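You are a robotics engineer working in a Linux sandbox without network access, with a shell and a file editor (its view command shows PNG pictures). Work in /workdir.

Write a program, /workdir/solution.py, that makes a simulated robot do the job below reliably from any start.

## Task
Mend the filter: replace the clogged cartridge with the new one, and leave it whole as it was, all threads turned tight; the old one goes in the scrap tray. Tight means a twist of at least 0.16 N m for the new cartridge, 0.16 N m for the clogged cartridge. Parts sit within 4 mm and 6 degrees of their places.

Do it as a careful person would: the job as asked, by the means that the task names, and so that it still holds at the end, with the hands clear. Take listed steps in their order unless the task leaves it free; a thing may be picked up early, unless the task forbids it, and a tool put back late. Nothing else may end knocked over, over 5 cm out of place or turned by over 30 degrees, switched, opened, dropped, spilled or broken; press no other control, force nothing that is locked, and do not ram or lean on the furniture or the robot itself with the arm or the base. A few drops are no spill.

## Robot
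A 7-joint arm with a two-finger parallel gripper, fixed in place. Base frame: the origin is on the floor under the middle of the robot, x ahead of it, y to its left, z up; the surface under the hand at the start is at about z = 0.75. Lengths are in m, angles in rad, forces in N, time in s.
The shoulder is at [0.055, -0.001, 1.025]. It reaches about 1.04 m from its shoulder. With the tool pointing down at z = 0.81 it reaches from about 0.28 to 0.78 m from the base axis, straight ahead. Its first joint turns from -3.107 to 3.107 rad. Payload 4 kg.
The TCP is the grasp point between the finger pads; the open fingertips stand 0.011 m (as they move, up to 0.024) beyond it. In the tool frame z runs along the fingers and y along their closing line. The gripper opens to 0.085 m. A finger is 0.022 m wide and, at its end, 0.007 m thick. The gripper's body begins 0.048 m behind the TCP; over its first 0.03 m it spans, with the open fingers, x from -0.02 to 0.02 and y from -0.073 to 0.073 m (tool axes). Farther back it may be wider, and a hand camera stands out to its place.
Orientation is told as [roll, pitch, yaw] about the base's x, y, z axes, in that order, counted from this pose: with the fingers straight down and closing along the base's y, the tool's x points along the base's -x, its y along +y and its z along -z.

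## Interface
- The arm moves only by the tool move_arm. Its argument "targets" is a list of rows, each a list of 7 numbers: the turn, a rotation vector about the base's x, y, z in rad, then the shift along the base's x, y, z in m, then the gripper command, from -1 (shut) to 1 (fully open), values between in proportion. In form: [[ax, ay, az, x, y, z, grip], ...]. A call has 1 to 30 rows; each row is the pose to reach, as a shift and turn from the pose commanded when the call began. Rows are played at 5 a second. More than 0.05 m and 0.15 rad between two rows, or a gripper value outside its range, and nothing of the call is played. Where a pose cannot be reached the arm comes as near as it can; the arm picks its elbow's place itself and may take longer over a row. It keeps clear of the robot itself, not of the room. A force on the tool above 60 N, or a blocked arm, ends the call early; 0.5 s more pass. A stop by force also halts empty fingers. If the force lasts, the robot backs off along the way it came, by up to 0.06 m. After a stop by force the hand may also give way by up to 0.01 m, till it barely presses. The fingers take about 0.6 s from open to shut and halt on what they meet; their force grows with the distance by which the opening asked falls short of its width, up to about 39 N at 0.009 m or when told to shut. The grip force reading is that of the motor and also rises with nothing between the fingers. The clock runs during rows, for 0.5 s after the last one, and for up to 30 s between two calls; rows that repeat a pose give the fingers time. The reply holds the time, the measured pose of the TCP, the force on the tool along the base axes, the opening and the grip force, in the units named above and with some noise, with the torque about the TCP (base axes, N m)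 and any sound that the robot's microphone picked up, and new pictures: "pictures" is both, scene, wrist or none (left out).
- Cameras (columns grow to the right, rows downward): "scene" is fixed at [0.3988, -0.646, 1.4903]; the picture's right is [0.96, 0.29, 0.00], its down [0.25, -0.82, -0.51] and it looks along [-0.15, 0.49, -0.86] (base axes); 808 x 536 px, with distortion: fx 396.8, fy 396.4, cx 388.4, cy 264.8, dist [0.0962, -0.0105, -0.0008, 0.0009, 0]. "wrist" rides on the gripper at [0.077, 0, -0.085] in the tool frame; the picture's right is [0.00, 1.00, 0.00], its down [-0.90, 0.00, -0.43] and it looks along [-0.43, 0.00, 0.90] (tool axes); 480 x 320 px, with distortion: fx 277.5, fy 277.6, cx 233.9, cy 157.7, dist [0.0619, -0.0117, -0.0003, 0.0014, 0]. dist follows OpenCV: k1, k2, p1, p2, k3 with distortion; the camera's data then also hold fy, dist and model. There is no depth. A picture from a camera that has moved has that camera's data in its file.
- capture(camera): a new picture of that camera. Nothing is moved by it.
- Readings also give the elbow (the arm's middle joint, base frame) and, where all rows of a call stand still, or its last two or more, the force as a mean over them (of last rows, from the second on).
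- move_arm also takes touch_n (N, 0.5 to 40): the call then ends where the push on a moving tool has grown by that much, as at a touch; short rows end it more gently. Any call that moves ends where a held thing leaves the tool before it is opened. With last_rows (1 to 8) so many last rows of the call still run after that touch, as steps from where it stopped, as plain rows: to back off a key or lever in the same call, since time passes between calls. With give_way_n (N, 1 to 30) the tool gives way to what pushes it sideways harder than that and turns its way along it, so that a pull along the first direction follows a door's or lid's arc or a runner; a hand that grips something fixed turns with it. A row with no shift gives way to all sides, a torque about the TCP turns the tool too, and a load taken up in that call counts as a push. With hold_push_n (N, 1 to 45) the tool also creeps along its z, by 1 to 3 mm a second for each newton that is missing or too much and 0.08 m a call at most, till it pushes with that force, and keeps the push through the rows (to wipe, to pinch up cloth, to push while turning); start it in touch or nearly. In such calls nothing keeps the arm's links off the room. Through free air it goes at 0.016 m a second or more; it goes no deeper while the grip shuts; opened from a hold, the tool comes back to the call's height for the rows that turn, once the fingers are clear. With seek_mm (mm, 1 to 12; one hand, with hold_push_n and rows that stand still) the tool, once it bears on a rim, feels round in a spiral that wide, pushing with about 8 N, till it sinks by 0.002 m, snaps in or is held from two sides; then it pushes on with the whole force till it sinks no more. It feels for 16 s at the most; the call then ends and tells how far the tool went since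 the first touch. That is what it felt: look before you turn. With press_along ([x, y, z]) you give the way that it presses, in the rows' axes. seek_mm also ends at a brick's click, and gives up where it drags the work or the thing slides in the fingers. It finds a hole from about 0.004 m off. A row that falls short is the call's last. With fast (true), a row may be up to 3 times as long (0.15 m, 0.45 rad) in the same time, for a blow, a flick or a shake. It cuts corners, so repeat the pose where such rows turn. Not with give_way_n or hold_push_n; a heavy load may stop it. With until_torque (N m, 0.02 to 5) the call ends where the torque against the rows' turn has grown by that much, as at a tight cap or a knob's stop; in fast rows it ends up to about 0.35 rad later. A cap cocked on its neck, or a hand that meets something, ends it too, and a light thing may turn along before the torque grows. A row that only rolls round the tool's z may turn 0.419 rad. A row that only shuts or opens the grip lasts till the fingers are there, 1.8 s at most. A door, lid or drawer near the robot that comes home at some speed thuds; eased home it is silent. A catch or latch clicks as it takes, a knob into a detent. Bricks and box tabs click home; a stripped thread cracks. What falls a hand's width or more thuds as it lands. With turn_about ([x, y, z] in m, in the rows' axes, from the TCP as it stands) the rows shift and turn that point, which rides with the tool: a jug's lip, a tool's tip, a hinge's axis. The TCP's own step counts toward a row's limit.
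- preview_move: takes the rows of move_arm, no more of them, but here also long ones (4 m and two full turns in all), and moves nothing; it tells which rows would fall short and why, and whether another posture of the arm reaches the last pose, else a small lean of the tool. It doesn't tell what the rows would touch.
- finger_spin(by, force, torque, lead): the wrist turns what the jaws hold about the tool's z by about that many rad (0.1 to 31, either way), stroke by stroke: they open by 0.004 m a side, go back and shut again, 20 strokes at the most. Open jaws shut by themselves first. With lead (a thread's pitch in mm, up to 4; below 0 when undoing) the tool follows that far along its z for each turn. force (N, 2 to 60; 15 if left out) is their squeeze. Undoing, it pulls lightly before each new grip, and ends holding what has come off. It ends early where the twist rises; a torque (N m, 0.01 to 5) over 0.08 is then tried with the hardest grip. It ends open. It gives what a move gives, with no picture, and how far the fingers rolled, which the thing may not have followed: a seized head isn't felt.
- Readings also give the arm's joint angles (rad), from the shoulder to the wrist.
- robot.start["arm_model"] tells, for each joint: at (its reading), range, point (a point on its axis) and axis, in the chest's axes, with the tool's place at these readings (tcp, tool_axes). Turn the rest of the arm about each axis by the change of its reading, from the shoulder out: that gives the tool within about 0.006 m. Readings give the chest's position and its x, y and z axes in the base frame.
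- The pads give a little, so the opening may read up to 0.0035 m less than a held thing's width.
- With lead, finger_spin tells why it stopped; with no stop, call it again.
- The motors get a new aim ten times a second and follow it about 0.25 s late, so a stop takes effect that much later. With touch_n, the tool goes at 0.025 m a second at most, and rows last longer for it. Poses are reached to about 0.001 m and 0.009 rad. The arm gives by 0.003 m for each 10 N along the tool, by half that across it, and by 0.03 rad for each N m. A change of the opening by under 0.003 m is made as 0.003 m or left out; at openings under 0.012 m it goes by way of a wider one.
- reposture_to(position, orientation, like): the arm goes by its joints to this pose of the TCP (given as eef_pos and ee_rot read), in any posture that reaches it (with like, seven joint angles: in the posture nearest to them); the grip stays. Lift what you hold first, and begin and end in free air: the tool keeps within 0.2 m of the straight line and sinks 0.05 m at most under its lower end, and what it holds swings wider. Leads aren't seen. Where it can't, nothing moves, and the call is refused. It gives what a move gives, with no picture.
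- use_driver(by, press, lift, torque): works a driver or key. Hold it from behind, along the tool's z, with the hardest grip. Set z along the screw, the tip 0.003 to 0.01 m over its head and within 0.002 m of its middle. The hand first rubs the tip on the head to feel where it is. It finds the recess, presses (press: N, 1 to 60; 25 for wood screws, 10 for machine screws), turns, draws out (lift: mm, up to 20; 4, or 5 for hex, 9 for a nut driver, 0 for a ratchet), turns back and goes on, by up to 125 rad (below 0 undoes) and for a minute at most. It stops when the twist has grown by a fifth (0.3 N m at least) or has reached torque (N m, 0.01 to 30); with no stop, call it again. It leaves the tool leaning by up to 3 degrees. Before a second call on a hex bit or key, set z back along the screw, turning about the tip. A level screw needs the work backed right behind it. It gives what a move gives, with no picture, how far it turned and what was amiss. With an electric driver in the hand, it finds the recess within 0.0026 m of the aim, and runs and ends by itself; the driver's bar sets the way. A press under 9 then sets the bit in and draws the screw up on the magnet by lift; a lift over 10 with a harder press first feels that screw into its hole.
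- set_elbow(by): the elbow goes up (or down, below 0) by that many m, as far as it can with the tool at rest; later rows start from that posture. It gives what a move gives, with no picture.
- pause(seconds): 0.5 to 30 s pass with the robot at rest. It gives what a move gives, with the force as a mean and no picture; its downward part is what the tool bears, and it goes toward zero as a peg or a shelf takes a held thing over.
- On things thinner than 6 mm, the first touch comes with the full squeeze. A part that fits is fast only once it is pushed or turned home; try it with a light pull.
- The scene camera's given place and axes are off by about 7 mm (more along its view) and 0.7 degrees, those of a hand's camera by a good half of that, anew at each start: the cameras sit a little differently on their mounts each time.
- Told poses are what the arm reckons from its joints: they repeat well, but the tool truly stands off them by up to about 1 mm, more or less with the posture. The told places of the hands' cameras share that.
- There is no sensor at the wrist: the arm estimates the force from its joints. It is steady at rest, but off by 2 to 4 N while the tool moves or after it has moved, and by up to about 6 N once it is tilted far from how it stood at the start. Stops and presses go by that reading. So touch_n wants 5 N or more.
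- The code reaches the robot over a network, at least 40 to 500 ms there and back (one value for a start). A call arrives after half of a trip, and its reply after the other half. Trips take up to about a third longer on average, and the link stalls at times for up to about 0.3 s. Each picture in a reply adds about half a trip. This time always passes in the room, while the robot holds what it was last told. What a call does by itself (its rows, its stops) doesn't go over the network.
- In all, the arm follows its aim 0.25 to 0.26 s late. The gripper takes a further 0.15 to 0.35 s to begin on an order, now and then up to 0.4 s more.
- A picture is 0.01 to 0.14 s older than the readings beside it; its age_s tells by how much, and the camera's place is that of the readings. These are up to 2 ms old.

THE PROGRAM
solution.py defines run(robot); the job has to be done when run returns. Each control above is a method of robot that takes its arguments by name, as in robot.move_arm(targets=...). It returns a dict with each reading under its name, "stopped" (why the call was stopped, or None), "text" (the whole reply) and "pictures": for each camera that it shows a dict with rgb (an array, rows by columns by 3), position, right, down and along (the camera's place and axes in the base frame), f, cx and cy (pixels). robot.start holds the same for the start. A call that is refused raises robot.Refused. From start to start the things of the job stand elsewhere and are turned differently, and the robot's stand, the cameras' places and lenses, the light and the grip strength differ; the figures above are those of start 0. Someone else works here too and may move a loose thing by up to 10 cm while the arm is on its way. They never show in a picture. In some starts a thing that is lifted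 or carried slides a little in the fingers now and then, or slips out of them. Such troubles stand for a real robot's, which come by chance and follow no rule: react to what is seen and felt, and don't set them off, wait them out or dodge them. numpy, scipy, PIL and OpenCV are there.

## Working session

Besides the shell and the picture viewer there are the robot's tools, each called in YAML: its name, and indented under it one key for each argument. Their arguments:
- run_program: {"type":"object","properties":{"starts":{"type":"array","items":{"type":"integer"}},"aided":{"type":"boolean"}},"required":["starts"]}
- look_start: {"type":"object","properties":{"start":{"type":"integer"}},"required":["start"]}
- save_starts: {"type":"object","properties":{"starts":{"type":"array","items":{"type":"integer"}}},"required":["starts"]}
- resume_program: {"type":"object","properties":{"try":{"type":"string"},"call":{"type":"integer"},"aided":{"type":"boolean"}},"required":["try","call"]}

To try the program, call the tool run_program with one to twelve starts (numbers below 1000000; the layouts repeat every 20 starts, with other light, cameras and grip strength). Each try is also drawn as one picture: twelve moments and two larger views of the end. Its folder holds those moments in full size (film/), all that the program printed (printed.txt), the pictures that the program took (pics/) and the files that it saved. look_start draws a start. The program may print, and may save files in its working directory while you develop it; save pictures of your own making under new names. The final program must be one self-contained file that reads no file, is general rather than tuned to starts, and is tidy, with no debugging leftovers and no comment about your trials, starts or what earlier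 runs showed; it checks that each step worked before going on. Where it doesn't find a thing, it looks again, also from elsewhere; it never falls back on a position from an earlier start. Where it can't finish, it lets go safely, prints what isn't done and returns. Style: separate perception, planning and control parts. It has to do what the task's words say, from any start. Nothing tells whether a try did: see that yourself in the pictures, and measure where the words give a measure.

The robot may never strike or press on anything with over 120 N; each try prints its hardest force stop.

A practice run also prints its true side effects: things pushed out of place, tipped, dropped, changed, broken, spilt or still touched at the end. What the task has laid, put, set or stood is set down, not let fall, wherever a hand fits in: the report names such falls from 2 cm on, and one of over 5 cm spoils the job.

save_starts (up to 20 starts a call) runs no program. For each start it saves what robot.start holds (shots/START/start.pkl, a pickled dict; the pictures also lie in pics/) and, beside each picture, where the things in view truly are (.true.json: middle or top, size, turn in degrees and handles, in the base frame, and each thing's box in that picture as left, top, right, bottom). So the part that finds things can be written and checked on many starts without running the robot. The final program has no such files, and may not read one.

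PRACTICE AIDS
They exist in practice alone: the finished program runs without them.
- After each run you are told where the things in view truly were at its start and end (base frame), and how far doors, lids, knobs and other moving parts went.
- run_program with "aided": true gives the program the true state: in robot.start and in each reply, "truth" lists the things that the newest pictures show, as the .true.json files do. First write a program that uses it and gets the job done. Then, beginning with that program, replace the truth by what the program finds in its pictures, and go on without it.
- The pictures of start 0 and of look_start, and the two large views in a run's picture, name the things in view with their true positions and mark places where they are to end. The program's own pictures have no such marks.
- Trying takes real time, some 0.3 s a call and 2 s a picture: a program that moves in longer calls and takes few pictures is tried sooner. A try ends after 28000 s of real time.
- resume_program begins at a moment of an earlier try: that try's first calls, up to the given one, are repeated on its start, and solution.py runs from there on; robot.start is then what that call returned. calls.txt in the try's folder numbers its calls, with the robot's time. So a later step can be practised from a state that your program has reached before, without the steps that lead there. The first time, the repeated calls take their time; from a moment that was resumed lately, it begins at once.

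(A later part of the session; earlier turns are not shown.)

```bash
cd /workdir; cat src/c_kin.py src/d_plan.py
```

```text
# =============================================================================
# Planning
# =============================================================================

TOP_GRIP = CARTRIDGE_LENGTH - 0.021     # TCP above the foot when held from above
KNOB_GRIP = LID_HEIGHT - 0.001
TOP_GRIP_TILT = 0.15                    # up to this tilt a part counts as held from above
MAX_STANDING_TILT = np.radians(72)      # up to this the hand can stand a cartridge up
STAND_OFF = 0.05                        # straight run-in before a side grasp


def arm_posture(p, R):
    """Wrist, elbow and joint angles of the elbow-up posture, for one pose or many."""
    z = R[..., 2]
    wrist = p - HAND_LENGTH * z
    span = np.linalg.norm(wrist - SHOULDER, axis=-1)
    d = np.clip(span, 0.15, UPPER_ARM + FOREARM - 1e-4)
    line = unit(wrist - SHOULDER)
    side = unit(np.cross(UP, line))
    rise = np.arccos((UPPER_ARM ** 2 + d ** 2 - FOREARM ** 2) / (2 * UPPER_ARM * d))[..., None]
    upper = np.cos(rise) * line + np.sin(rise) * np.cross(line, side)
    elbow = SHOULDER + UPPER_ARM * upper
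    fore = unit(wrist - elbow)
    hinge = unit(np.cross(fore, z))

    def angle(a, b, about):
        return np.arctan2((np.cross(a, b) * about).sum(-1), (a * b).sum(-1))

    joints = np.stack([azimuth(wrist), angle(UP, upper, side), np.zeros_like(d),
                       angle(upper, fore, side), -angle(side, hinge, fore),
                       angle(fore, z, hinge), -angle(np.cross(z, hinge), R[..., 0], z)], -1)
    return span, wrist, elbow, joints


def strain(p, R, free_roll=False):
    """0 for an easy pose, rising to 1 where the arm is at one of its limits."""
    span, _, _, q = arm_posture(p, R)
    ramps = [(span - 0.67) / (MAX_REACH - 0.67), (0.36 - span) / 0.08,
             (np.abs(q[..., 4]) - 1.6) / 0.8, (0.6 - q[..., 5]) / 0.3,
             (q[..., 5] - 1.7) / 0.25, (np.abs(q[..., 6]) - 2.2) / 0.55]
    return np.maximum(np.max(ramps[:-1] if free_roll else ramps, axis=0), 0.0)


def within_reach(pose, margin=0.008):
    """The pose, drawn in towards the robot if the wrist would be too far out."""
    offset = pose.wrist - SHOULDER
    allowed = np.sqrt(max((MAX_REACH - margin) ** 2 - offset[2] ** 2, 0.04))
    excess = np.hypot(*offset[:2]) - allowed
    return pose.shifted(-max(excess, 0.0) * bearing(azimuth(pose.wrist)))


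def camera_pose(eye, heading, lean):
    """Tool pose that puts the hand camera at the given point."""
    R = tool_axes(heading, lean)
    return Pose(eye - R @ CAMERA_AT, R)


def looking_at(target, distance, heading, lean=0.0):
    R = tool_axes(heading, lean)
    return camera_pose(target - distance * R @ CAMERA_AXIS, heading, lean)


def route(a, b, roll=None):
    """Poses from a to b.

    Given the last joint's reading at a, the hand turns the way that keeps that joint off
    its stop; else it turns the short way.
    """
    (swing_a, heading_a), (swing_b, heading_b) = swing_and_heading(a.R), swing_and_heading(b.R)
    expected = 0.0
    if roll is not None:
        expected = arm_posture(b.p, b.R)[3][6] - roll + wrap(azimuth(b.wrist) - azimuth(a.wrist))
    change = expected + wrap(heading_b - heading_a - expected)
    count = int(max(np.linalg.norm(b.p - a.p) / 0.03, abs(change) / 0.12,
                    np.linalg.norm(swing_b - swing_a) / 0.12)) + 1
    poses = []
    for t in np.arange(1, count) / count:
        R = turn(swing_a + t * (swing_b - swing_a)) @ tool_axes(heading_a + t * change)
        poses.append(within_reach(Pose(a.p + t * (b.p - a.p), R), margin=0.0))
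    return poses + [b]


def hand_balls(opening):
    """The hand as balls (x, y, z, radius) in the tool frame; the fingertips come first."""
    tip, half = fingertip_depth(opening), opening / 2
    balls = [(x, s * (half + y), tip, 0.0) for s in (-1, 1) for x in (-0.011, 0.0, 0.011)
             for y in (0.0, 0.007)]
    for s in (-1, 1):
        balls += [(x, s * (half + 0.005), tip - 0.02, 0.005) for x in (-0.006, 0.006)]
        balls += [(0, s * (half + 0.014), tip - 0.042, 0.014),
                  (0, s * (half + 0.011), tip - 0.065, 0.021), (0, s * 0.04, -0.08, 0.026),
                  (0.058, s * 0.026, -0.155, 0.024)]
    balls += [(x, 0, -0.06, 0.012) for x in (-0.01, 0.01)]
    balls += [(0, 0, z, 0.044) for z in np.arange(-0.11, -0.3, -0.04)]
    balls += [(0.079, 0, -0.097, 0.023), (-0.044, 0, -0.097, 0.023), (-0.044, 0, -0.115, 0.023)]
    return np.array(balls, float)


FINGERTIPS = 12


def cartridge_balls(held):
    centres = np.vstack([ring(0.018, 0.009, 8), np.outer([0.035, 0.06, 0.083], UP)])
    return np.column_stack([held.place(centres), [0.011] * 8 + [0.026] * 3])


def lid_balls(held):
    centres = held.place(np.vstack([ring(r, 0.012, 24) for r in (0.04, POT_RADIUS - 0.01)]))
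    return np.column_stack([centres, np.full(len(centres), 0.012)])


def placed(p, R, balls):
    return p[..., None, :] + balls[:, :3] @ np.swapaxes(R, -1, -2)


def room(layout, p, R, balls):
    """Least gap between the arm, at one pose or many, and the things and the table."""
    _, wrist, elbow, _ = arm_posture(p, R)
    along = np.array([0.0, 0.25, 0.5])[:, None]
    centres = np.concatenate([placed(p, R, balls), wrist[..., None, :] * (1 - along)
                              + elbow[..., None, :] * along], -2)
    radii = np.append(balls[:, 3], [0.06] * len(along))
    over_table = centres[..., FINGERTIPS + 4:, 2] - TABLE_Z - radii[FINGERTIPS + 4:]
    return np.minimum((layout.gap(centres) - radii).min(-1), over_table.min(-1) + 0.012)


def pose_cost(layout, p, R, balls):
    """0 for a pose with room to spare and an easy posture; inf for one that will not do."""
    effort = strain(p, R)
    cost = np.full(effort.shape, np.inf)
    able = effort < 1.0
    space = room(layout, p[able], R[able], balls)
    cost[able] = np.where(space > -0.004, effort[able] ** 2 + 3 * ramp(space, 0.03, 0.005) ** 2
                          + 30 * ramp(space, 0.005, -0.004), np.inf)
    return cost


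def stacked(poses):
    return np.array([pose.p for pose in poses]), np.array([pose.R for pose in poses])


def plan_transit(layout, a, b, balls, roll, lowest):
    """The lowest way up, across and down from a to b that keeps clear, or None."""
    best, best_cost = None, np.inf
    for straighten in (False, True):
        for rise in np.append(np.arange(0.0, 0.17, 0.015), (0.19, 0.23)):
            z = max(min(a.p[2], b.p[2]), lowest) + rise
            stops = [within_reach(Pose(at_height(end.p, max(z, end.p[2])), end.R), 0.0)
                     for end in (a, b)]
            if straighten:
                stops[1:1] = [within_reach(Pose(stop.p, tool_axes(swing_and_heading(stop.R)[1])))
                              for stop in stops]
            stops, path = [a, *stops, b], []
            for leg, (start, end) in enumerate(zip(stops, stops[1:]), 1):
                if np.linalg.norm(end.p - start.p) + np.abs(end.R - start.R).max() > 1e-4:
                    path += route(start, end, roll if 2 * leg == len(stops) else None)
            p, R = stacked([a, *path, b])
            space, effort = room(layout, p, R, balls), strain(p, R, free_roll=True)
            to_ends = [np.linalg.norm(p - end.p, axis=1)
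                       + 0.1 * np.abs(R - end.R).max((1, 2)) for end in (a, b)]
            wanted = np.min([np.full(len(p), 0.02), space[0] - 0.003 + 0.15 * to_ends[0],
                             space[-1] - 0.003 + 0.15 * to_ends[1]], axis=0)
            rolls = np.abs(np.unwrap(np.append(roll, arm_posture(p, R)[3][:, 6])))[1:]
            overdone = max(effort.max() - max(1.05, effort[0] + 0.1),
                           rolls.max() - max(2.9, rolls[0] + 0.2), 0.0)
            cost = max((wanted - space).max(), 0.0) + 0.03 * overdone
            if cost == 0.0:
                return path or [b]
            if cost < best_cost and space.min() > min(space[0], space[-1], 0.004) - 0.003:
                best, best_cost = path or [b], cost
    return best


def plan_lift(layout, tool, balls, height):
    """The pose to lift a load to, drawn aside a little if it would rub on something."""
    shifts = np.vstack([np.zeros((1, 3)), ring(0.01, 0.0, 12), ring(0.02, 0.0, 12)])
    gaps = [layout.gap(placed(tool.p + shifts + UP * z, tool.R, balls)) - balls[:, 3]
            for z in (height, height + 0.04)]
    cost = 10 * np.maximum(0.01 - np.min(gaps, axis=(0, 2)), 0.0) + np.linalg.norm(shifts, axis=1)
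    return within_reach(tool.shifted(shifts[cost.argmin()] + UP * height), 0.0)


def plan_heading(layout, points, balls, roll=0.0):
    """A heading for the tool, pointing down, that serves at all of the points.

    Of the good ones, it is that which brings the last joint nearest to the given roll.
    """
    offsets = np.linspace(-2.1, 2.1, 15)
    headings = azimuth(np.mean(points, axis=0)) + np.pi + offsets
    cost = 0.05 * np.abs(offsets - roll)
    for point in points:
        poses = [within_reach(Pose(point, tool_axes(heading))) for heading in headings]
        cost += np.minimum(pose_cost(layout, *stacked(poses), balls), 100.0)
    return headings[cost.argmin()]


def free_places(layout, margin, space, step=0.02):
    places = grid(layout.pot.p, 0.5, step)
    places = places[(table_margin(layout.table, places) > margin)
                    & (np.abs(apart(places, SHOULDER) - 0.49) < 0.2)]
    return places[layout.floor_gap(places) > space]


def plan_lid_place(layout):
    """A place on the table for the lid, or None."""
    layout = replace(layout, lid=None)
    places = free_places(layout, 0.045, POT_RADIUS + 0.008, step=0.01)
    if not len(places):
        return None
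    cost = (2 * ramp(table_margin(layout.table, places), 0.11, 0.045) ** 2
            + 2 * ramp(layout.floor_gap(places) - POT_RADIUS, 0.04, 0.008) ** 2
            + 2 * ramp(apart(places, SHOULDER), 0.6, 0.69) + ramp(apart(places, SHOULDER), 0.36, 0.29)
            + apart(places, layout.pot.p))
    return upright(places[cost.argmin()])


def best_poses(p, R, cost):
    return [Pose(p[i], R[i]) for i in np.argsort(cost)[:30] if np.isfinite(cost[i])]


def standing_tilt(held):
    """The tool's tilt from straight down when the held part stands upright."""
    return np.arccos(np.clip(-held.R[2, 2], -1, 1))


def plan_upright(layout, tool, held, foot):
    """Tool poses, the best first, that have the held part upright on a point.

    A part that is held from above keeps its heading unless there is no room for that.
    """
    R = righted(tool.compose(held)).R
    yaws = np.radians(np.arange(-180, 180, 15))
    p, R = stacked([Pose(foot, turn(UP * yaw) @ R).compose(held.inverse()) for yaw in yaws])
    cost = pose_cost(layout, p, R, hand_balls(0.072)) + 0.2 * np.abs(yaws)
    if standing_tilt(held) < TOP_GRIP_TILT:
        cost = np.minimum(cost, 100.0) + 2 * np.abs(yaws)
    return best_poses(p, R, cost)


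@dataclass
class Grasp:
    tool: Pose
    opening: float
    held: Pose                          # the part in the tool frame
    cost: float = 0.0


def top_grasp(part, grip, heading):
    tool = Pose(part.advanced(grip).p, tool_axes(heading))
    return Grasp(tool, MAX_OPENING, tool.inverse().compose(part))


def standing_grasps(cartridge):
    """Grasps from above; the narrow, shallow and leaning ones are for awkward places."""
    facing, grasps = azimuth(cartridge.p) + np.pi, []
    for roll, lean, (opening, shallow) in product(np.linspace(-2.1, 2.1, 15), (0, -0.2, 0.2, -0.45, 0.45),
                                                  ((MAX_OPENING, 0.0), (0.061, 0.0), (0.061, 0.015))):
        tool = Pose(cartridge.advanced(TOP_GRIP + shallow).p, tool_axes(facing + roll, lean))
        cost = 0.05 * abs(roll - 0.9) + 8 * abs(lean) + 50 * (MAX_OPENING - opening) + 100 * shallow
        grasps.append(Grasp(tool, opening, tool.inverse().compose(cartridge), cost))
    return grasps


def knob_grasps(lid):
    """Grasps of the knob of a tilted lid."""
    grasps = []
    for heading, pitch in np.radians(list(product(range(0, 360, 15), range(-48, 49, 12)))):
        in_lid = Pose(UP * KNOB_GRIP, tool_axes(heading, pitch))
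        grasps.append(Grasp(lid.compose(in_lid), 0.07, in_lid.inverse(), 5 * pitch ** 2))
    return grasps


def side_grasps(cartridge, pitches, rolls, skews, stations, play=0.02, backs=(0.002,)):
    """Grasps across a cartridge that lies or leans, at stations along it.

    The fingers are pitched towards its cap, rolled about its axis, and skewed about the
    vertical (all in degrees); on shutting they turn it by the skew.  They are opened with
    some play, and the TCP stays back from the axis.
    """
    yaw = np.arctan2(-cartridge.R[1, 2], -cartridge.R[0, 2])
    closed, grasps = hand_balls(0.06), []
    for pitch, roll, skew, flip in np.radians(list(product(pitches, rolls, skews, (0, 180)))):
        turned = turn(UP * skew) @ cartridge.R
        axis = turned[:, 2]
        R = turn(axis * roll) @ tool_axes(yaw + skew, pitch) @ turn(UP * flip)
        outward = turn(axis * roll) @ unit(UP - axis[2] * axis)
        spare = min(play, 0.012) if abs(roll) > 0.2 or axis[2] > 0.3 else play
        opening = min(0.052 / np.cos(skew) + 0.04 * abs(np.tan(skew)) + spare, MAX_OPENING)
        tips = np.vstack([hand_balls(w)[:FINGERTIPS, :3] for w in (opening, 2 * BODY_RADIUS)]) @ R.T
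        for station, least_back in product(stations, backs):
            point = cartridge.advanced(station).p
            back = max((TABLE_Z + 0.003 - point[2] - tips[:, 2].min()) / outward[2], least_back)
            bite = -(tips[FINGERTIPS:] @ outward).min() - back
            tool = Pose(point + back * outward, R)
            held = tool.inverse().compose(Pose(point - station * axis, turned))
            cost = (3 * ramp(bite, 0.016, 0.005) ** 2 + abs(roll) + 5 * abs(skew)
                    + 8 * abs(station - 0.066))
            if bite > 0.005 and (cartridge_gap(held, closed[:, :3]) - closed[:, 3]).min() > 0.002:
                grasps.append(Grasp(tool, opening, held, float(cost)))
    return grasps


def rate_grasps(layout, grasps, lift=0.0):
    """The grasps that can be made and lifted, with the cost of their poses added."""
    rated = []
    for opening in {grasp.opening for grasp in grasps}:
        group = [grasp for grasp in grasps if grasp.opening == opening]
        p, R = stacked([grasp.tool for grasp in group])
        costs = np.max([pose_cost(layout, p + shift, R, hand_balls(opening))
                        for shift in (0.0, -STAND_OFF * R[..., 2], lift * UP)], axis=0)
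        rated += [replace(g, cost=g.cost + c) for g, c in zip(group, costs) if np.isfinite(c)]
    return rated


def spread_over(places, tool, z):
    """The tool's pose, given for a thing at the origin, for every place and many yaws."""
    spins = turn(np.outer(np.radians(np.arange(0, 360, 15)), UP))
    p = at_height(places, z)[:, None] + spins @ tool.p
    return p.reshape(-1, 3), np.tile(spins @ tool.R, (len(places), 1, 1))


def plan_stand(layout, held, near):
    """Tool poses, the best first, that stand a held cartridge on the table."""
    places = free_places(layout, 0.05, CAP_RADIUS + 0.025)
    lid_place = None if layout.lid_is_aside else plan_lid_place(layout)
    if not len(places):
        return []
    extra = (ramp(table_margin(layout.table, places), 0.13, 0.05) ** 2 + apart(places, near)
             + 2 * ramp(layout.floor_gap(places), 0.085, 0.05) ** 2
             + 3 * ramp(apart(places, SHOULDER), 0.62, 0.69) + ramp(apart(places, SHOULDER), 0.4, 0.3))
    if lid_place:
        extra += 5 * ramp(apart(places, lid_place.p), POT_RADIUS + 0.085, POT_RADIUS + 0.05)
    p, R = spread_over(places, held.inverse(), TABLE_Z)
    cost = pose_cost(layout, p, R, hand_balls(0.072)) + np.repeat(extra, len(p) // len(places))
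    return best_poses(p, R, cost)


def plan_lay(layout, held, near):
    """Tool poses, the best first, that lay a held cartridge where it can be grasped well."""
    places = free_places(layout, 0.07, CAP_RADIUS + 0.015)
    if not len(places):
        return []
    model = lying([0.0, 0.0], np.pi).shifted(-UP * TABLE_Z)
    sides = [Pose(model.p, model.R @ turn(UP * a)).compose(held.inverse())
             for a in np.radians(np.arange(0, 360, 2))]
    p, R = spread_over(places, min(sides, key=lambda tool: abs(tool.R[2, 1]) + tool.R[2, 2]), TABLE_Z)
    cost = pose_cost(layout, p, R, hand_balls(0.072))
    regrasps = side_grasps(model.shifted(UP * TABLE_Z), (35, 45), (0,), (0,), (0.075,))
    cost += np.min([pose_cost(layout, *spread_over(places, g.tool, 0.0), hand_balls(g.opening))
                    for g in regrasps], axis=0)
    ends = [spread_over(places, Pose(model.advanced(s).p * [1, 1, 0], np.eye(3)), TABLE_Z)[0]
            for s in (0.0, CARTRIDGE_LENGTH)]
    cost += np.repeat(apart(places, near), len(p) // len(places))
    for end in ends:
        cost += (10 * ramp(layout.floor_gap(end), 0.06, 0.03) ** 2
                 + 2 * ramp(table_margin(layout.table, end), 0.12, 0.04) ** 2)
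    return best_poses(p, R, cost)


def plan_cartridge_grasp(layout, cartridge, failed):
    """The best grasp of a cartridge, or None.

    Those that let it be stood up are preferred, those like the failed tool poses avoided.
    """
    pitches, rolls = np.arange(-50, 56, 7.5), (-28, -22, -15, -8, 0, 8, 15, 22, 28)
    in_pot = layout.in_pot(middle_of(cartridge))
    if stands(cartridge):
        grasps = standing_grasps(cartridge)
    elif cartridge.R[2, 2] > 0.3:
        grasps = side_grasps(cartridge, pitches, rolls, (0,), (0.035, 0.05, 0.062, 0.075, 0.085))
    elif in_pot:
        grasps = side_grasps(cartridge, range(-30, 31, 6), range(-24, 25, 4), (0,),
                             np.arange(0.02, 0.09, 0.005), play=0.005, backs=(0.006, 0.013))
    else:
        grasps = side_grasps(cartridge, pitches, rolls, (-26, -14, 0, 14, 26), (0.05, 0.062, 0.075))
    grasps = rate_grasps(layout, grasps, POT_HEIGHT * in_pot)
    for grasp in grasps:
        tilt = standing_tilt(grasp.held)
        grasp.cost += (2.5 + 0.5 * abs(tilt - np.pi / 2) if tilt > MAX_STANDING_TILT
                       else 1.5 * ramp(tilt, np.radians(48), MAX_STANDING_TILT) ** 2)
        grasp.cost += 3 * sum(np.linalg.norm(turn_between(tool.R, grasp.tool.R)) < 0.25
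                              and apart(tool.p, grasp.tool.p) < 0.03 for tool in failed)
    return min(grasps, key=lambda grasp: grasp.cost, default=None)


ROLLING_OPENING, ROLLING_DISTANCE = 0.016, 0.02


def plan_roll(layout, cartridge):
    """How to roll a lying cartridge into the open under the fingertips, or None.

    Gives the tool's pose at the first touch and the cartridge's shift.
    """
    if stands(cartridge) or leans(cartridge) or layout.in_pot(middle_of(cartridge)):
        return None
    axis = cartridge.place(np.outer(np.linspace(0.01, CARTRIDGE_LENGTH - 0.01, 7), UP))
    balls, strokes = hand_balls(ROLLING_OPENING), []
    for side, lean, flip in product((-1, 1), np.radians([0, 8, 16, 24]), (0.0, np.pi)):
        way = side * unit(np.cross(UP, cartridge.R[:, 2]))
        shift = ROLLING_DISTANCE * way
        R = tool_axes(np.arctan2(way[1], way[0]), -lean) @ turn(UP * flip)
        tool = Pose(middle_of(cartridge) + 0.45 * shift, R).advanced(
            -BODY_RADIUS - fingertip_depth(ROLLING_OPENING))
        gain = layout.gap(axis + 2 * shift).min() - max(layout.gap(axis - 2 * shift).min(), 0.0)
        cost = pose_cost(layout, *stacked([tool, tool.shifted(2 * shift), tool.advanced(-0.05)]),
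                         balls).max() + 3 * lean - 100 * gain
        if np.isfinite(cost) and gain > 0.003 and table_margin(layout.table, axis + shift).min() > 0.02:
            strokes.append((cost, tool, shift))
    return min(strokes, key=lambda stroke: stroke[0])[1:] if strokes else None


def plan_lid_grasp(layout, lid, heading):
    """The best grasp of the lid, or None; if it lies flat, that with the given heading."""
    if stands(lid):
        return top_grasp(lid, KNOB_GRIP, heading)
    return min(rate_grasps(layout, knob_grasps(lid), 0.05), key=lambda g: g.cost, default=None)
```

```bash
cd /workdir; cat src/e_arm.py; sed -n 1,270p src/f_job.py
```

```text
# =============================================================================
# Control
# =============================================================================

class Trouble(Exception):
    """A step did not go as planned."""


class Slip(Trouble):
    """What the fingers held has left them."""


def in_steps(start, poses, step):
    """The way through the poses, in steps short enough for one row each."""
    rows = []
    for pose in poses:
        shift, spin = pose.p - start.p, turn_between(start.R, pose.R)
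        count = int(max(np.linalg.norm(shift) / step, np.linalg.norm(spin) / 0.135)) + 1
        rows += [start.moved(np.append(shift, spin) * (i + 1) / count) for i in range(count)]
        start = pose
    return rows


class Arm:
    """The robot's controls in terms of poses and openings."""

    def __init__(self, robot):
        self.robot, self.reading = robot, robot.start
        self.asked = MAX_OPENING

    @property
    def pose(self):
        R = Rotation.from_euler("xyz", self.reading["ee_rot"]).as_matrix() @ TOOL_DOWN
        return Pose(np.array(self.reading["eef_pos"], float), R)

    @property
    def width(self):
        return self.reading["grip_width"]

    @property
    def roll(self):
        return self.reading["joint angles"][6]

    @property
    def wrist_is_flipped(self):
        return self.reading["joint angles"][5] < 0.0

    def is_at(self, pose, near=0.003):
        here = self.pose
        return (np.linalg.norm(here.p - pose.p) < near
                and np.linalg.norm(turn_between(here.R, pose.R)) < 10 * near)

    def holds(self, width):
        return self.asked == 0.0 and width - 0.005 < self.width < width + 0.007

    def rows(self, poses):
        start, grip = self.pose, 2 * self.asked / MAX_OPENING - 1
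        return np.array([[*turn_between(start.R, pose.R), *(pose.p - start.p), grip]
                         for pose in poses]).tolist()

    def play(self, poses, **options):
        """Plays one call's rows; gives the reason if it did not end as it should."""
        width = self.width
        self.reading = self.robot.move_arm(targets=self.rows(poses), **options)
        stop = self.reading["stopped"] or "out of reach" * ("out of reach" in self.reading["text"])
        if self.asked == 0.0 and (self.width < width - 0.008 or "left the tool" in stop):
            self.asked = self.width
            raise Slip("a part has slipped out of the fingers")
        return stop

    def follow(self, poses, step=0.035, **options):
        """Runs through the poses; gives the reason if the arm stopped on the way."""
        while poses:
            rows = in_steps(self.pose, poses, step)
            turns = [np.linalg.norm(turn_between(self.pose.R, row.R)) for row in rows[:28]]
            count = next((i for i, angle in enumerate(turns) if angle > 2.8), len(turns))
            stop = self.play(rows[:count] + [rows[count - 1]] * 2, **options)
            if stop:
                return stop
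            poses = rows[count:]
        return None

    def move(self, poses, step=0.035):
        stop = self.follow(poses, step)
        if not stop and not self.is_at(poses[-1]):
            stop = self.follow(poses[-1:], 0.01)
        if stop or not self.is_at(poses[-1], 0.006):
            raise Trouble(f"the arm did not get where it was sent ({stop or 'out of reach'})")

    def feel_towards(self, goal, expected=0.0, touch=6.0):
        """Moves straight at the goal until it touches; gives the distance left.

        A touch that comes sooner than expected is felt for again, to rule out a false one.
        """
        left = np.linalg.norm(goal.p - self.pose.p)
        for _ in range(4):
            stop = self.follow([goal], 0.004, touch_n=touch)
            before, left = left, np.linalg.norm(goal.p - self.pose.p)
            if not stop or left < expected + 0.003 or before - left < 0.002:
                break
        return left

    def set_opening(self, opening):
        self.asked = opening
        self.reading = self.robot.move_arm(targets=self.rows([self.pose] * 3))

    def reposture(self, pose):
        self.reading = self.robot.reposture_to(
            position=pose.p.tolist(),
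            orientation=Rotation.from_matrix(pose.R @ TOOL_DOWN).as_euler("xyz").tolist(),
            like=arm_posture(pose.p, pose.R)[3].tolist())

    def raise_elbow(self):
        """Brings the elbow back up if it has swung out while the hand turned."""
        if abs(self.reading["joint angles"][2]) > 0.8:
            before = self.reading["joint angles"]
            self.reading = self.robot.set_elbow(by=0.3)
            note('elbow', before, self.reading["joint angles"], self.reading["stopped"])

    def spin(self, by, **options):
        """Turns what the fingers hold along its thread; gives the angle and why it ended early."""
        self.reading = self.robot.finger_spin(by=by, force=30, lead=np.sign(by) * 1000 * THREAD_PITCH,
                                              **options)
        self.asked = 0.0 if self.width < 2 * BODY_RADIUS + 0.003 else min(self.width, MAX_OPENING)
        note('spin', self.reading['fingers rolled'], self.reading['stopped'], self.pose.p)
        return self.reading["fingers rolled"], self.reading["stopped"] or ""

    def is_anchored(self):
        """Pulls lightly on what the fingers hold; it stays lifted if it is free."""
        start = self.pose
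        self.follow([start.shifted(UP * 0.012)], 0.002, touch_n=7)
        anchored = self.pose.p[2] - start.p[2] < 0.004
        note('pull', anchored, self.pose.p - start.p, self.reading['force'])
        if anchored and not self.is_at(start, 0.001):
            self.follow([start], 0.002)
        return anchored

    def picture(self):
        return self.robot.capture(camera="wrist")["pictures"]["wrist"]

# Stances of the camera: bearing from the pot, distance from the shoulder, lean and height.
OVERVIEWS = ((0.0, 0.40, 0.05), (0.38, 0.52, -0.05), (0.0, 0.55, -0.3), (-0.45, 0.55, -0.15))
LOW_VIEWS = ((-0.7, 0.42, -0.15, 1.17), (-0.25, 0.42, -0.3, 1.17), (0.25, 0.42, -0.3, 1.17),
             (0.7, 0.42, -0.15, 1.17))
LABELS = {"lid": "the lid", "new": "the new cartridge", "old": "the clogged cartridge"}
WIDTHS = {"lid": KNOB_WIDTH, "new": 2 * BODY_RADIUS, "old": 2 * BODY_RADIUS}
TIGHTENING = 0.22                       # N m, with a margin over the 0.16 asked for
OVER_RIM = RIM_Z + 0.022                # a load's lowest point when it passes over the pot


def overview(direction, aside=0.0, radius=0.40, lean=0.05, height=1.33):
    eye = at_height(SHOULDER + radius * bearing(direction + aside), height)
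    return within_reach(camera_pose(eye, direction + aside + np.pi, lean - CAMERA_SLANT))


def need(found, complaint):
    if found is None:
        raise Trouble(complaint)
    return found


@dataclass
class Load:
    """What the fingers hold: its name in the layout and its pose in the tool frame."""
    name: str
    held: Pose

    @property
    def shape(self):
        if self.name == "lid":
            return LID_SHAPE
        cap, body = cartridge_shape(MATERIALS[self.name])
        return [body] if standing_tilt(self.held) < 0.4 else [cap, body]

    @property
    def balls(self):
        return lid_balls(self.held) if self.name == "lid" else cartridge_balls(self.held)

    def lowest(self, tool):
        pieces = [(None, ring(0.08, 0.0))] if self.name == "lid" else cartridge_shape(NEW)
        return min(tool.compose(self.held).place(corners)[:, 2].min() for _, corners in pieces)


class Scout:
    """Moves the hand about the table and keeps track of where things are."""

    def __init__(self, robot):
        self.arm, self.scene = Arm(robot), robot.start["pictures"]["scene"]
        self.optics, self.layout = Optics(np.zeros(6)), Layout()
        self.load = None
        self.sightings = {name: [] for name in LABELS}      # the views that last showed it

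    def way_to(self, goal):
        arm = self.arm
        balls = np.vstack([hand_balls(arm.width)] + ([self.load.balls] if self.load else []))
        lowest = TABLE_Z if self.load else TABLE_Z + CARTRIDGE_LENGTH + 0.04
        return plan_transit(self.layout, arm.pose, goal, balls, arm.roll, lowest)

    def restore_posture(self):
        """Brings back the posture that the plans reckon with, if the arm has left it."""
        arm = self.arm
        if arm.wrist_is_flipped:
            high = overview(azimuth(arm.pose.p), radius=0.5)
            arm.follow([within_reach(Pose(at_height(arm.pose.p, high.p[2]), arm.pose.R))], 0.02)
            if arm.pose.p[2] < RIM_Z + 0.22:
                raise Trouble("the arm cannot rise to turn its wrist over")
            arm.reposture(high)
            note('flip', arm.reading['joint angles'])
        arm.raise_elbow()

    def travel(self, *goals):
        """Goes to the first of the goals to which there is a way, and gives its number."""
        self.restore_posture()
        for index, goal in enumerate(goals):
            way = self.way_to(goal)
            if way:
                self.arm.move(way, 0.02 if self.load else 0.035)
                return index
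        raise Trouble("there is no clear way for the arm")

    def hover(self, point, heading):
        self.travel(within_reach(Pose(point, tool_axes(heading))))

    def rise(self, by):
        if by > 0.002:
            self.arm.move([within_reach(self.arm.pose.shifted(UP * by), 0.0)], 0.015)

    def look(self):
        return View(self.arm.picture(), self.optics, self.arm.pose, self.arm.width)

    def look_around(self, stances=OVERVIEWS):
        views = []
        for stance in stances:
            self.travel(overview(azimuth(self.layout.pot.p), *stance))
            views.append(self.look())
        return views

    def find_filter(self):
        """The rough place of the lid on the filter."""
        arm = self.arm
        guess, _ = guess_disc([View(self.scene, Optics(np.zeros(6)))], LID_ON_Z + LID_EDGE,
                              arm.pose.p, 0.7)
        sweep = azimuth(arm.pose.p) + np.array([0.0, 0.7, -0.7, 1.4, -1.4])
        for direction in ([azimuth(guess.p)] if guess else []) + list(sweep):
            stance = overview(direction, 0.0, 0.49, -0.05)
            arm.reposture(stance)
            arm.move([stance])
            lid = find_round([self.look()], LID_ON_SHAPE, LID_ON_Z,
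                             SHOULDER + 0.53 * bearing(direction), 0.4, least=0.4)
            if lid:
                return lid
        raise Trouble("the filter is nowhere to be seen")

    def look_from(self, pose):
        """Looks from a pose high over everything, to which the way needs no map."""
        self.arm.move(route(self.arm.pose, pose, self.arm.roll))
        return self.look()

    def survey(self):
        """Calibrates the hand camera on the lid and maps the table."""
        self.optics = Optics(np.zeros(6))
        lid = self.find_filter()
        direction = azimuth(lid.p)
        views = [self.look_from(overview(direction, *stance)) for stance in OVERVIEWS]
        lid = need(find_round(views, LID_ON_SHAPE, LID_ON_Z, lid.p, 0.1, least=0.15),
                   "the lid is not to be seen")
        close_ups = [self.look_from(within_reach(looking_at(lid.p + UP * LID_DOME, 0.21, heading)))
                     for heading in direction + np.pi + np.array([1.6, -1.6])]
        lid, support = calibrate(views + close_ups, lid)
        note('calib', support, self.optics.mount, lid=lid)
        if support < 0.7:
            raise Trouble("the views of the lid do not agree")
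        pot = upright(lid.p)
        leaflet = find_leaflet(views, pot)
        things = [np.vstack([lid.place(LID_SHAPE[0][1]), pot.place(ring(0.08, 0.0))])]
        things += [leaflet.place(LEAFLET_SHAPE[0][1])] if leaflet else []
        self.layout = Layout(find_table(views, pot, things), pot, lid, leaflet=leaflet)
        self.spot_tray(views)
        self.spot("new", views)

    def spot_tray(self, views):
        layout = replace(self.layout, tray=None, new=None, old=None)
        places = grid(layout.pot.p, 0.5, 0.012)
        places = places[(table_margin(layout.table, places) > 0.02)
                        & (layout.floor_gap(places) > 0.04)]
        tray = find_tray(views, places, self.layout.tray)
        self.layout.tray = tray or self.layout.tray
        return tray

    def spot(self, name, views):
        """Notes where the views show the lid or a cartridge; None if they do not.

        Earlier views are added for a part that one view cannot place.
        """
        prior = getattr(self.layout, name)
        if prior and (leans(prior) or name != "lid" and self.layout.in_pot(prior.p)):
            views = views + self.sightings[name][:len(OVERVIEWS)]
        found = (find_lid(views, self.layout.pot, prior) if name == "lid"
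                 else find_cartridge(views, name, self.layout))
        self.sightings[name] = views
        setattr(self.layout, name, found)
        return found

    def locate(self, name):
        """Where the lid or a cartridge is; if that is not known, it is sought from many sides."""
        layout = self.layout
        part = getattr(layout, name)
        if part is None:
            views = self.look_around()
            self.spot_tray(views)
            part = self.spot(name, views)
            if name != "lid" and layout.lid_is_aside and (part is None or layout.in_pot(part.p)):
                part = self.spot(name, [self.look_into_pot(roll) for roll in (-1.5, 1.5)])
        return need(part or self.spot(name, self.look_around(LOW_VIEWS)),
                    f"{LABELS[name]} is not to be seen")

    def look_into_pot(self, roll=0.0):
        """Measures anew where the open pot stands, and gives the view into it."""
        layout = self.layout
        for _ in range(3):
            expected = layout.pot
            self.hover(at_height(expected.p, RIM_Z + 0.115), azimuth(expected.p) + np.pi + roll)
            view = self.look()
            layout.pot = need(find_round([view], POT_SHAPE, TABLE_Z, expected.p, 0.13),
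                              "the pot is not to be seen")
            if apart(layout.pot.p, expected.p) < 0.01:
                return view
        raise Trouble("the pot is never where it was seen")

    def on_stud(self, name):
        view = self.look_into_pot()
        return find_on_stud(view, name, self.layout.pot)


class Handler(Scout):
    """Takes things and sets them down."""

    def __init__(self, robot):
        super().__init__(robot)
        self.failed_grasps = []
        self.lid_heading = 0.0

    def check_load(self):
        """Looks how the load sits in the fingers, and gives the view past it."""
        if not self.arm.holds(WIDTHS[self.load.name]):
            raise Slip(f"{LABELS[self.load.name]} has left the fingers")
        view = self.look()
        self.load.held = find_held(view, self.load.shape, self.load.held) or self.load.held
        view.hide(self.arm.pose.compose(self.load.held).place(
            np.vstack([ring(CAP_RADIUS + 0.004, z) for z in (-0.005, CARTRIDGE_LENGTH)])))
        return view

    def take(self, name, grasp):
        arm = self.arm
        self.failed_grasps.append(grasp.tool)
        setattr(self.layout, name, None)
        arm.move([grasp.tool.advanced(-0.04)], 0.015)
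        left = arm.feel_towards(grasp.tool, touch=8.0)
        note('take', left)
        if left > 0.005:
            raise Trouble("something is in the way of the fingers")
        arm.set_opening(0.0)
        if not arm.holds(WIDTHS[name]):
            raise Trouble(f"the fingers did not close on {LABELS[name]}")
        self.failed_grasps.pop()
        self.load = Load(name, grasp.held)

    def lift(self):
        """Lifts the load off what it rests on, and right out of the pot if it is in there."""
        arm, load, layout = self.arm, self.load, self.layout
        if load.name == "lid" or not layout.in_pot(arm.pose.p):
            height = 0.025 if load.name == "lid" else 0.015
            arm.move([plan_lift(layout, arm.pose, load.balls, height)], 0.015)
        elif arm.is_anchored():
            self.load = None
            raise Trouble(f"{LABELS[load.name]} is stuck in the pot")
        else:
            inward = at_height(layout.pot.p - middle_of(arm.pose.compose(load.held)), 0.0)
            arm.move([arm.pose.shifted(0.3 * inward + 0.015 * UP)], 0.01)
            self.rise(OVER_RIM - load.lowest(arm.pose))

    def roll_clear(self, name, tool, shift):
        """Rolls a lying cartridge a little way under the fingertips."""
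        arm, cartridge = self.arm, getattr(self.layout, name)
        arm.set_opening(ROLLING_OPENING)
        self.travel(tool.advanced(-0.05))
        setattr(self.layout, name, None)
        left = arm.feel_towards(tool.advanced(0.01), 0.01)
        note('roll', left)
        if not 0.002 < left < 0.018:
            raise Trouble(f"{LABELS[name]} is not felt where it was seen")
        arm.follow([arm.pose.shifted(2 * shift)], 0.003, hold_push_n=8)
        arm.move([arm.pose.advanced(-0.05)], 0.005)
        setattr(self.layout, name, cartridge.shifted(shift))

    def choose_grasp(self, name):
        """Gives a part's pose and its best grasp; a cartridge that is hemmed in is rolled clear."""
        for rolls_left in (3, 2, 1, 0):
            part, around = self.locate(name), replace(self.layout, **{name: None})
            grasp = (plan_lid_grasp(around, part, self.lid_heading) if name == "lid"
                     else plan_cartridge_grasp(around, part, self.failed_grasps))
            hemmed_in = name != "lid" and (grasp is None or grasp.cost > 12)
            stroke = hemmed_in and rolls_left and plan_roll(around, part)
            if not stroke:
                break
            self.roll_clear(name, *stroke)
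            self.spot(name, [self.look()])
        if grasp is None:
            setattr(self.layout, name, None)
```

```bash
cd /workdir; sed -n 270,570p src/f_job.py; cat dev/build.sh; cat dev/suffix.py
```

```text
            setattr(self.layout, name, None)
            raise Trouble(f"there is no way to grasp {LABELS[name]}")
        return part, grasp

    def pick_up(self, name):
        """Takes the lid or a cartridge from wherever it is, after a close look at it."""
        for looks in range(1, 6):
            planned, grasp = self.choose_grasp(name)
            note('grasp', grasp.cost, np.degrees(standing_tilt(grasp.held)), grasp.opening)
            self.arm.set_opening(grasp.opening)
            self.travel(within_reach(grasp.tool.advanced(-0.09 if name == "lid" else -0.075), 0.0))
            seen = self.spot(name, [self.look()])
            if not seen:
                continue
            aligned = Pose(seen.p, turn(np.cross(planned.R[:, 2], seen.R[:, 2])) @ planned.R)
            tool = aligned.compose(planned.inverse()).compose(grasp.tool)
            if max(np.linalg.norm(tool.p - grasp.tool.p),
                   np.linalg.norm(seen.R[:, 2] - planned.R[:, 2]) / 12) < 0.004 + 0.002 * looks:
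                self.take(name, replace(grasp, tool=tool))
                self.lift()
                return
        raise Trouble(f"{LABELS[name]} is never where it was seen")

    def lower_onto(self, z, tolerance):
        """Lowers the load until it bears, which has to be about at height z, and lets go."""
        arm, load, beyond = self.arm, self.load, 0.02
        goal = arm.pose.shifted(-UP * (load.lowest(arm.pose) - z + beyond))
        left = arm.feel_towards(goal, beyond)
        note('down', left - beyond)
        if left < 0.002 or not arm.holds(WIDTHS[load.name]):
            raise Trouble(f"{LABELS[load.name]} found nothing to bear on")
        if left > beyond + tolerance:
            raise Trouble(f"something lies where {LABELS[load.name]} was to go")
        setattr(self.layout, load.name, settled(arm.pose.compose(load.held), z))
        self.load = None
        arm.set_opening(0.072)
        arm.move([within_reach(arm.pose.advanced(-0.06), 0.0)], 0.015)

    def set_down(self, goals, z=TABLE_Z, tolerance=0.018):
        """Sets the load down at the first of the tool poses to which there is a way."""
        goals, planned = [goal.shifted(UP * 0.03) for goal in goals], self.load.held
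        goal = goals[self.travel(*goals)]
        self.check_load()
        corrected = goal.compose(planned).compose(self.load.held.inverse())
        if np.linalg.norm(turn_between(goal.R, corrected.R)) < 0.06:
            corrected = goal.shifted(goal.R @ (planned.p - self.load.held.p))
        self.arm.move([within_reach(corrected, 0.0)], 0.01)
        self.lower_onto(z, tolerance)

    def set_upright(self, foot, tolerance=0.018):
        goals = plan_upright(self.layout, self.arm.pose, self.load.held, foot)
        self.set_down(goals, foot[2], tolerance)

    def put_aside(self):
        """Sets the load on a free part of the table, upright if that can be done."""
        self.check_load()
        held, here = self.load.held, self.arm.pose.p
        if self.load.name == "lid":
            self.set_upright(need(plan_lid_place(self.layout), "there is no room for the lid").p)
            return
        goals = []
        if standing_tilt(held) < MAX_STANDING_TILT + 0.05:
            goals = plan_stand(self.layout, held, here)
        self.set_down(goals or plan_lay(self.layout, held, here))

    def take_to_stand(self, name, tilt):
        """Takes a cartridge, anew if need be, so that the tool tilts no more when it stands."""
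        for _ in range(5):
            self.pick_up(name)
            if standing_tilt(self.load.held) < tilt:
                return
            self.put_aside()
        raise Trouble(f"{LABELS[name]} could not be got upright")

    def withdraw(self):
        """Takes the empty hand up and out of the way."""
        arm, self.load = self.arm, None
        if arm.width > 0.02:
            arm.set_opening(min(max(arm.width + 0.015, 0.066), MAX_OPENING))
        arm.follow([within_reach(arm.pose.advanced(-0.05), 0.0)], 0.015)
        self.rise(RIM_Z + 0.08 - arm.pose.p[2])
        arm.set_opening(MAX_OPENING)

    def recover(self):
        """Frees the hand after trouble, letting nothing fall."""
        if self.load and self.arm.holds(WIDTHS[self.load.name]):
            self.lift()
            self.put_aside()
        else:
            self.withdraw()

    def give_up(self):
        """Puts a load that is still in the hand straight down, and withdraws."""
        arm = self.arm
        if self.load and arm.holds(WIDTHS[self.load.name]):
            arm.feel_towards(Pose(at_height(arm.pose.p, TABLE_Z), arm.pose.R))
        self.withdraw()


class Job(Handler):
    """The steps of the repair; each looks how things stand, so it can be tried again."""

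    def __init__(self, robot):
        super().__init__(robot)
        self.wound = THREAD_ANGLE       # how far the cartridge on the stud is screwed on

    def stand_new_up(self):
        for _ in range(5):
            if stands(self.locate("new")):
                return
            self.pick_up("new")
            self.put_aside()
        raise Trouble("the new cartridge could not be got upright")

    def open_filter(self):
        layout = self.layout
        lid = self.locate("lid")
        if not layout.lid_is_aside:
            place = need(plan_lid_place(layout), "there is no room for the lid")
            knobs = [at_height(layout.pot.p, LID_ON_Z), lid.p, place.p] + UP * KNOB_GRIP
            self.lid_heading = plan_heading(replace(layout, lid=None), knobs, hand_balls(MAX_OPENING))
            self.pick_up("lid")
            self.put_aside()

    def unscrew(self, name, cartridge):
        """Undoes a cartridge, in short strokes near the thread's end, and lifts it out."""
        arm = self.arm
        self.take(name, top_grasp(cartridge, TOP_GRIP, swing_and_heading(arm.pose.R)[1]))
        load, self.load = self.load, None
        for _ in range(20):
            if not arm.holds(WIDTHS[name]):
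                raise Trouble(f"the fingers have lost {LABELS[name]}")
            if not arm.is_anchored():
                self.load, self.wound = load, 0.0
                self.rise(OVER_RIM + 0.004 - load.lowest(arm.pose))
                return
            self.wound += arm.spin(-float(np.clip(self.wound - 2.5, 1.1, 8.2)))[0]
            arm.set_opening(0.0)
        raise Trouble(f"{LABELS[name]} does not come off")

    def remove_old(self):
        layout = self.layout
        self.arm.set_opening(MAX_OPENING)
        need(layout.tray or self.spot_tray(self.look_around()), "the tray is not to be seen")
        old = self.on_stud("old")
        if old:
            self.unscrew("old", old)
        elif layout.rests_in_tray(self.locate("old")):
            return
        else:
            self.take_to_stand("old", MAX_STANDING_TILT + 0.05)
        self.put_in_tray()

    def hover_over_tray(self, roll=0.0):
        point = self.layout.tray.p + UP * (TRAY_FLOOR + TOP_GRIP)
        self.hover(point + UP * 0.09, plan_heading(self.layout, [point], hand_balls(0.072), roll))

    def put_in_tray(self):
        layout = self.layout
        for roll in (0.0, 1.4, -1.4, 0.0):
            expected = layout.tray
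            self.hover_over_tray(roll)
            if self.spot_tray([self.check_load()]) and apart(layout.tray.p, expected.p) < 0.02:
                break
        else:
            self.put_aside()
            layout.tray = None
            raise Trouble("the tray is not where it was seen")
        self.set_upright(layout.tray.p + UP * TRAY_FLOOR)
        self.hover_over_tray()
        old = self.spot("old", [self.look()])
        if not (old and layout.rests_in_tray(old)):
            raise Trouble("the clogged cartridge is not seen in the tray")

    def over_stud(self, height):
        """The tool pose that has the held cartridge that far above the thread's start."""
        foot = self.arm.pose.compose(self.load.held)
        R = righted(foot).R if tilt_of(foot) > 0.04 else foot.R
        point = at_height(self.layout.pot.p, SEAT_Z + THREAD_LENGTH + height)
        return Pose(point, R).compose(self.load.held.inverse())

    def lower_over_stud(self):
        """Brings the held cartridge down until its thread bears on that of the stud."""
        arm, layout = self.arm, self.layout
        for _ in range(3):
            expected = layout.pot
            heading = azimuth(expected.p) + np.pi + 1.8
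            self.hover(at_height(expected.p, OVER_RIM + TOP_GRIP) + 0.035 * bearing(heading), heading)
            layout.pot = need(find_stud([self.check_load()], expected.p, 0.12),
                              "the stud is not to be seen")
            if apart(layout.pot.p, expected.p) < 0.02:
                break
        arm.move([within_reach(self.over_stud(OVER_RIM - SEAT_Z - THREAD_LENGTH), 0.0),
                  self.over_stud(0.07), self.over_stud(0.025)], 0.015)
        self.check_load()
        arm.move([self.over_stud(0.02)], 0.005)
        goal = self.over_stud(0.0)
        arm.feel_towards(goal.shifted(-UP * 0.008), 0.014)
        note('stud touch', arm.pose.p - goal.p)
        arm.play([arm.pose] * 6, hold_push_n=6)
        if arm.pose.p[2] - goal.p[2] > 0.003:
            stop = arm.play([arm.pose] * 3, hold_push_n=8, seek_mm=7)
            note('seek', arm.pose.p - goal.p, stop)

    def start_thread(self):
        """Turns the cartridge half a turn without letting go, and tries whether it holds."""
        arm, held = self.arm, self.load.held
        for _ in range(2):
            foot = arm.pose.compose(held)
            arm.follow([Pose(foot.p, turn(-UP * angle) @ foot.R).compose(held.inverse())
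                        for angle in np.arange(1, 7) * 0.3], hold_push_n=6)
        if not (arm.holds(WIDTHS["new"]) and arm.is_anchored()):
            raise Trouble("the new cartridge does not take on its thread")
        self.load, self.wound = None, 3.6
        straight = Pose(at_height(self.layout.pot.p, SEAT_Z + THREAD_LENGTH + TOP_GRIP),
                        tool_axes(swing_and_heading(arm.pose.R)[1]))
        if not arm.is_at(straight, 0.004):
            note('regrip', arm.pose.p - straight.p)
            arm.set_opening(0.072)
            arm.move([straight], 0.005)

    def tighten(self):
        """Screws the cartridge on until the torque is met twice with no turning in between."""
        for _ in range(8):
            rolled, stop = self.arm.spin(20.0, torque=TIGHTENING)
            self.wound += rolled
            if "torque" in stop and rolled < 0.1:
                note('wound', self.wound)
                if self.wound < THREAD_ANGLE - 2.5:
                    raise Trouble("the new cartridge jams before it is home")
                return
        raise Trouble("the new cartridge does not turn tight")

    def fit_new(self):
        self.arm.set_opening(MAX_OPENING)
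        new = self.on_stud("new")
        if new:
            self.unscrew("new", new)
        else:
            self.take_to_stand("new", TOP_GRIP_TILT)
        self.lower_over_stud()
        self.start_thread()
        self.tighten()
        self.withdraw()
        need(self.on_stud("new"), "the new cartridge is not seen on the stud")

    def close_filter(self):
        layout = self.layout
        self.open_filter()
        self.look_into_pot()
        self.pick_up("lid")
        self.set_upright(at_height(layout.pot.p, LID_ON_Z), tolerance=0.005)
        self.rise(0.03)
        lid = need(self.spot("lid", [self.look()]), "the lid is not seen on the pot")
        note('final', lid.p - layout.pot.p)
        if apart(lid.p, layout.pot.p) > 0.003 or not stands(lid):
            raise Trouble("the lid does not sit in the middle")


def attempt(job, step, errors):
    """Runs a step, freeing the hand and trying again after trouble.

    Gives None when the step is done, else the trouble that has come too often.
    """
    troubles = []
    while True:
        try:
            if troubles:
                job.recover()
            step()
            return None
        except errors as trouble:
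            note('TROUBLE', trouble); print('TROUBLE', CALLS[0], trouble)
            troubles.append(str(trouble))
            patience = 10 if isinstance(trouble, Slip) else 4
            if troubles.count(str(trouble)) == patience or len(troubles) == 16:
                return trouble


def run(robot):
    job, errors = Job(robot), (Trouble, robot.Refused)
    steps = [("find the parts", job.survey),
             ("stand the new cartridge up", job.stand_new_up),
             ("take the lid off", job.open_filter),
             ("put the clogged cartridge in the scrap tray", job.remove_old),
             ("screw the new cartridge on tight", job.fit_new),
             ("put the lid back", job.close_filter)]
    for index, (_, step) in enumerate(steps):
        trouble = attempt(job, step, errors)
        if trouble:
            for clear_up in (job.recover, job.give_up):
                with suppress(*errors):
                    clear_up()
                    break
            print(f"Not done: {'; '.join(name for name, _ in steps[index:])} ({trouble}).")
            return
    print("Done.")
#!/bin/bash
cd /workdir
cat src/a_head.py src/b_perc.py src/c_kin.py src/d_plan.py src/e_arm.py src/f_job.py > solution.py
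if [ "$1" != "final" ]; then cat "$@" dev/suffix.py >> solution.py; fi
python -c "import ast;ast.parse(open('solution.py').read())" && wc -l solution.py


# ---- development logging
import pickle, sys, time
LOG = []; TRUTH = {}; CALLS = [0]
def _tag():
    f, names = sys._getframe(2), []
    while f:
        if f.f_code.co_name not in ('run', '_run', 'play', 'follow', '<module>', 'picture', 'call') and f.f_globals is globals(): names.append(f.f_code.co_name)
        f = f.f_back
    return '/'.join(names[::-1])
def _fmt(v):
    if isinstance(v, np.ndarray): return str(np.round(v * 1e3, 1).tolist()).replace(' ', '')
    if isinstance(v, (float, np.floating)): return '%.3g' % v
    if isinstance(v, tuple): return ' '.join(map(_fmt, v))
    return str(v)
NOTES = []
def note(tag, *a, **k):
    s = [_fmt(v) for v in a]
    for key, pose in k.items():
        name = {'cart': 'new cartridge', 'before': 'new cartridge', 'lid': 'clay filter lid', 'pot': 'clay filter pot', 'tray': 'scrap tray', 'old': 'clogged cartridge'}[key]
        t = TRUTH.get(name)
        if pose is not None and t and 'centre' in t:
            p = middle_of(pose) if 'cartridge' in name else pose.p
            s.append(key + '_err' + _fmt((p - t['centre'])[:3 if 'cartridge' in name else 2]))
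            if 'cartridge' in name: s.append('tilt %.0f/%.0f' % (np.degrees(np.arccos(pose.R[2, 2])), t['tilt']))
    NOTES.append('%d %s %s' % (CALLS[0], tag, ' '.join(s)))
class Logged:
    def __init__(self, robot):
        self._r, self.start, self.Refused = robot, robot.start, robot.Refused
        self._keep('start', 'start', {}, robot.start)
    def _keep(self, tag, name, kw, r):
        for t in r.get('truth') or []: TRUTH[t['name']] = t
        r = dict(r)
        r['pictures'] = {c: dict(p, rgb=cv2.imencode('.png', np.asarray(p['rgb']), [cv2.IMWRITE_PNG_COMPRESSION, 1])[1]) for c, p in (r.get('pictures') or {}).items()}
        LOG.append((tag, name, kw, r))
    def __getattr__(self, name):
        def call(**kw):
            r = getattr(self._r, name)(**kw); CALLS[0] += 1
            self._keep(_tag(), name, kw, r)
            return r
        return call
_run = run
def run(robot):
    try:
        _run(Logged(robot))
    except Exception:
        import traceback; print(traceback.format_exc()[-900:])
    finally:
        pickle.dump(LOG, open('log2.pkl', 'wb'))
        open('notes.txt', 'w').write('\n'.join(NOTES) + '\n')
```

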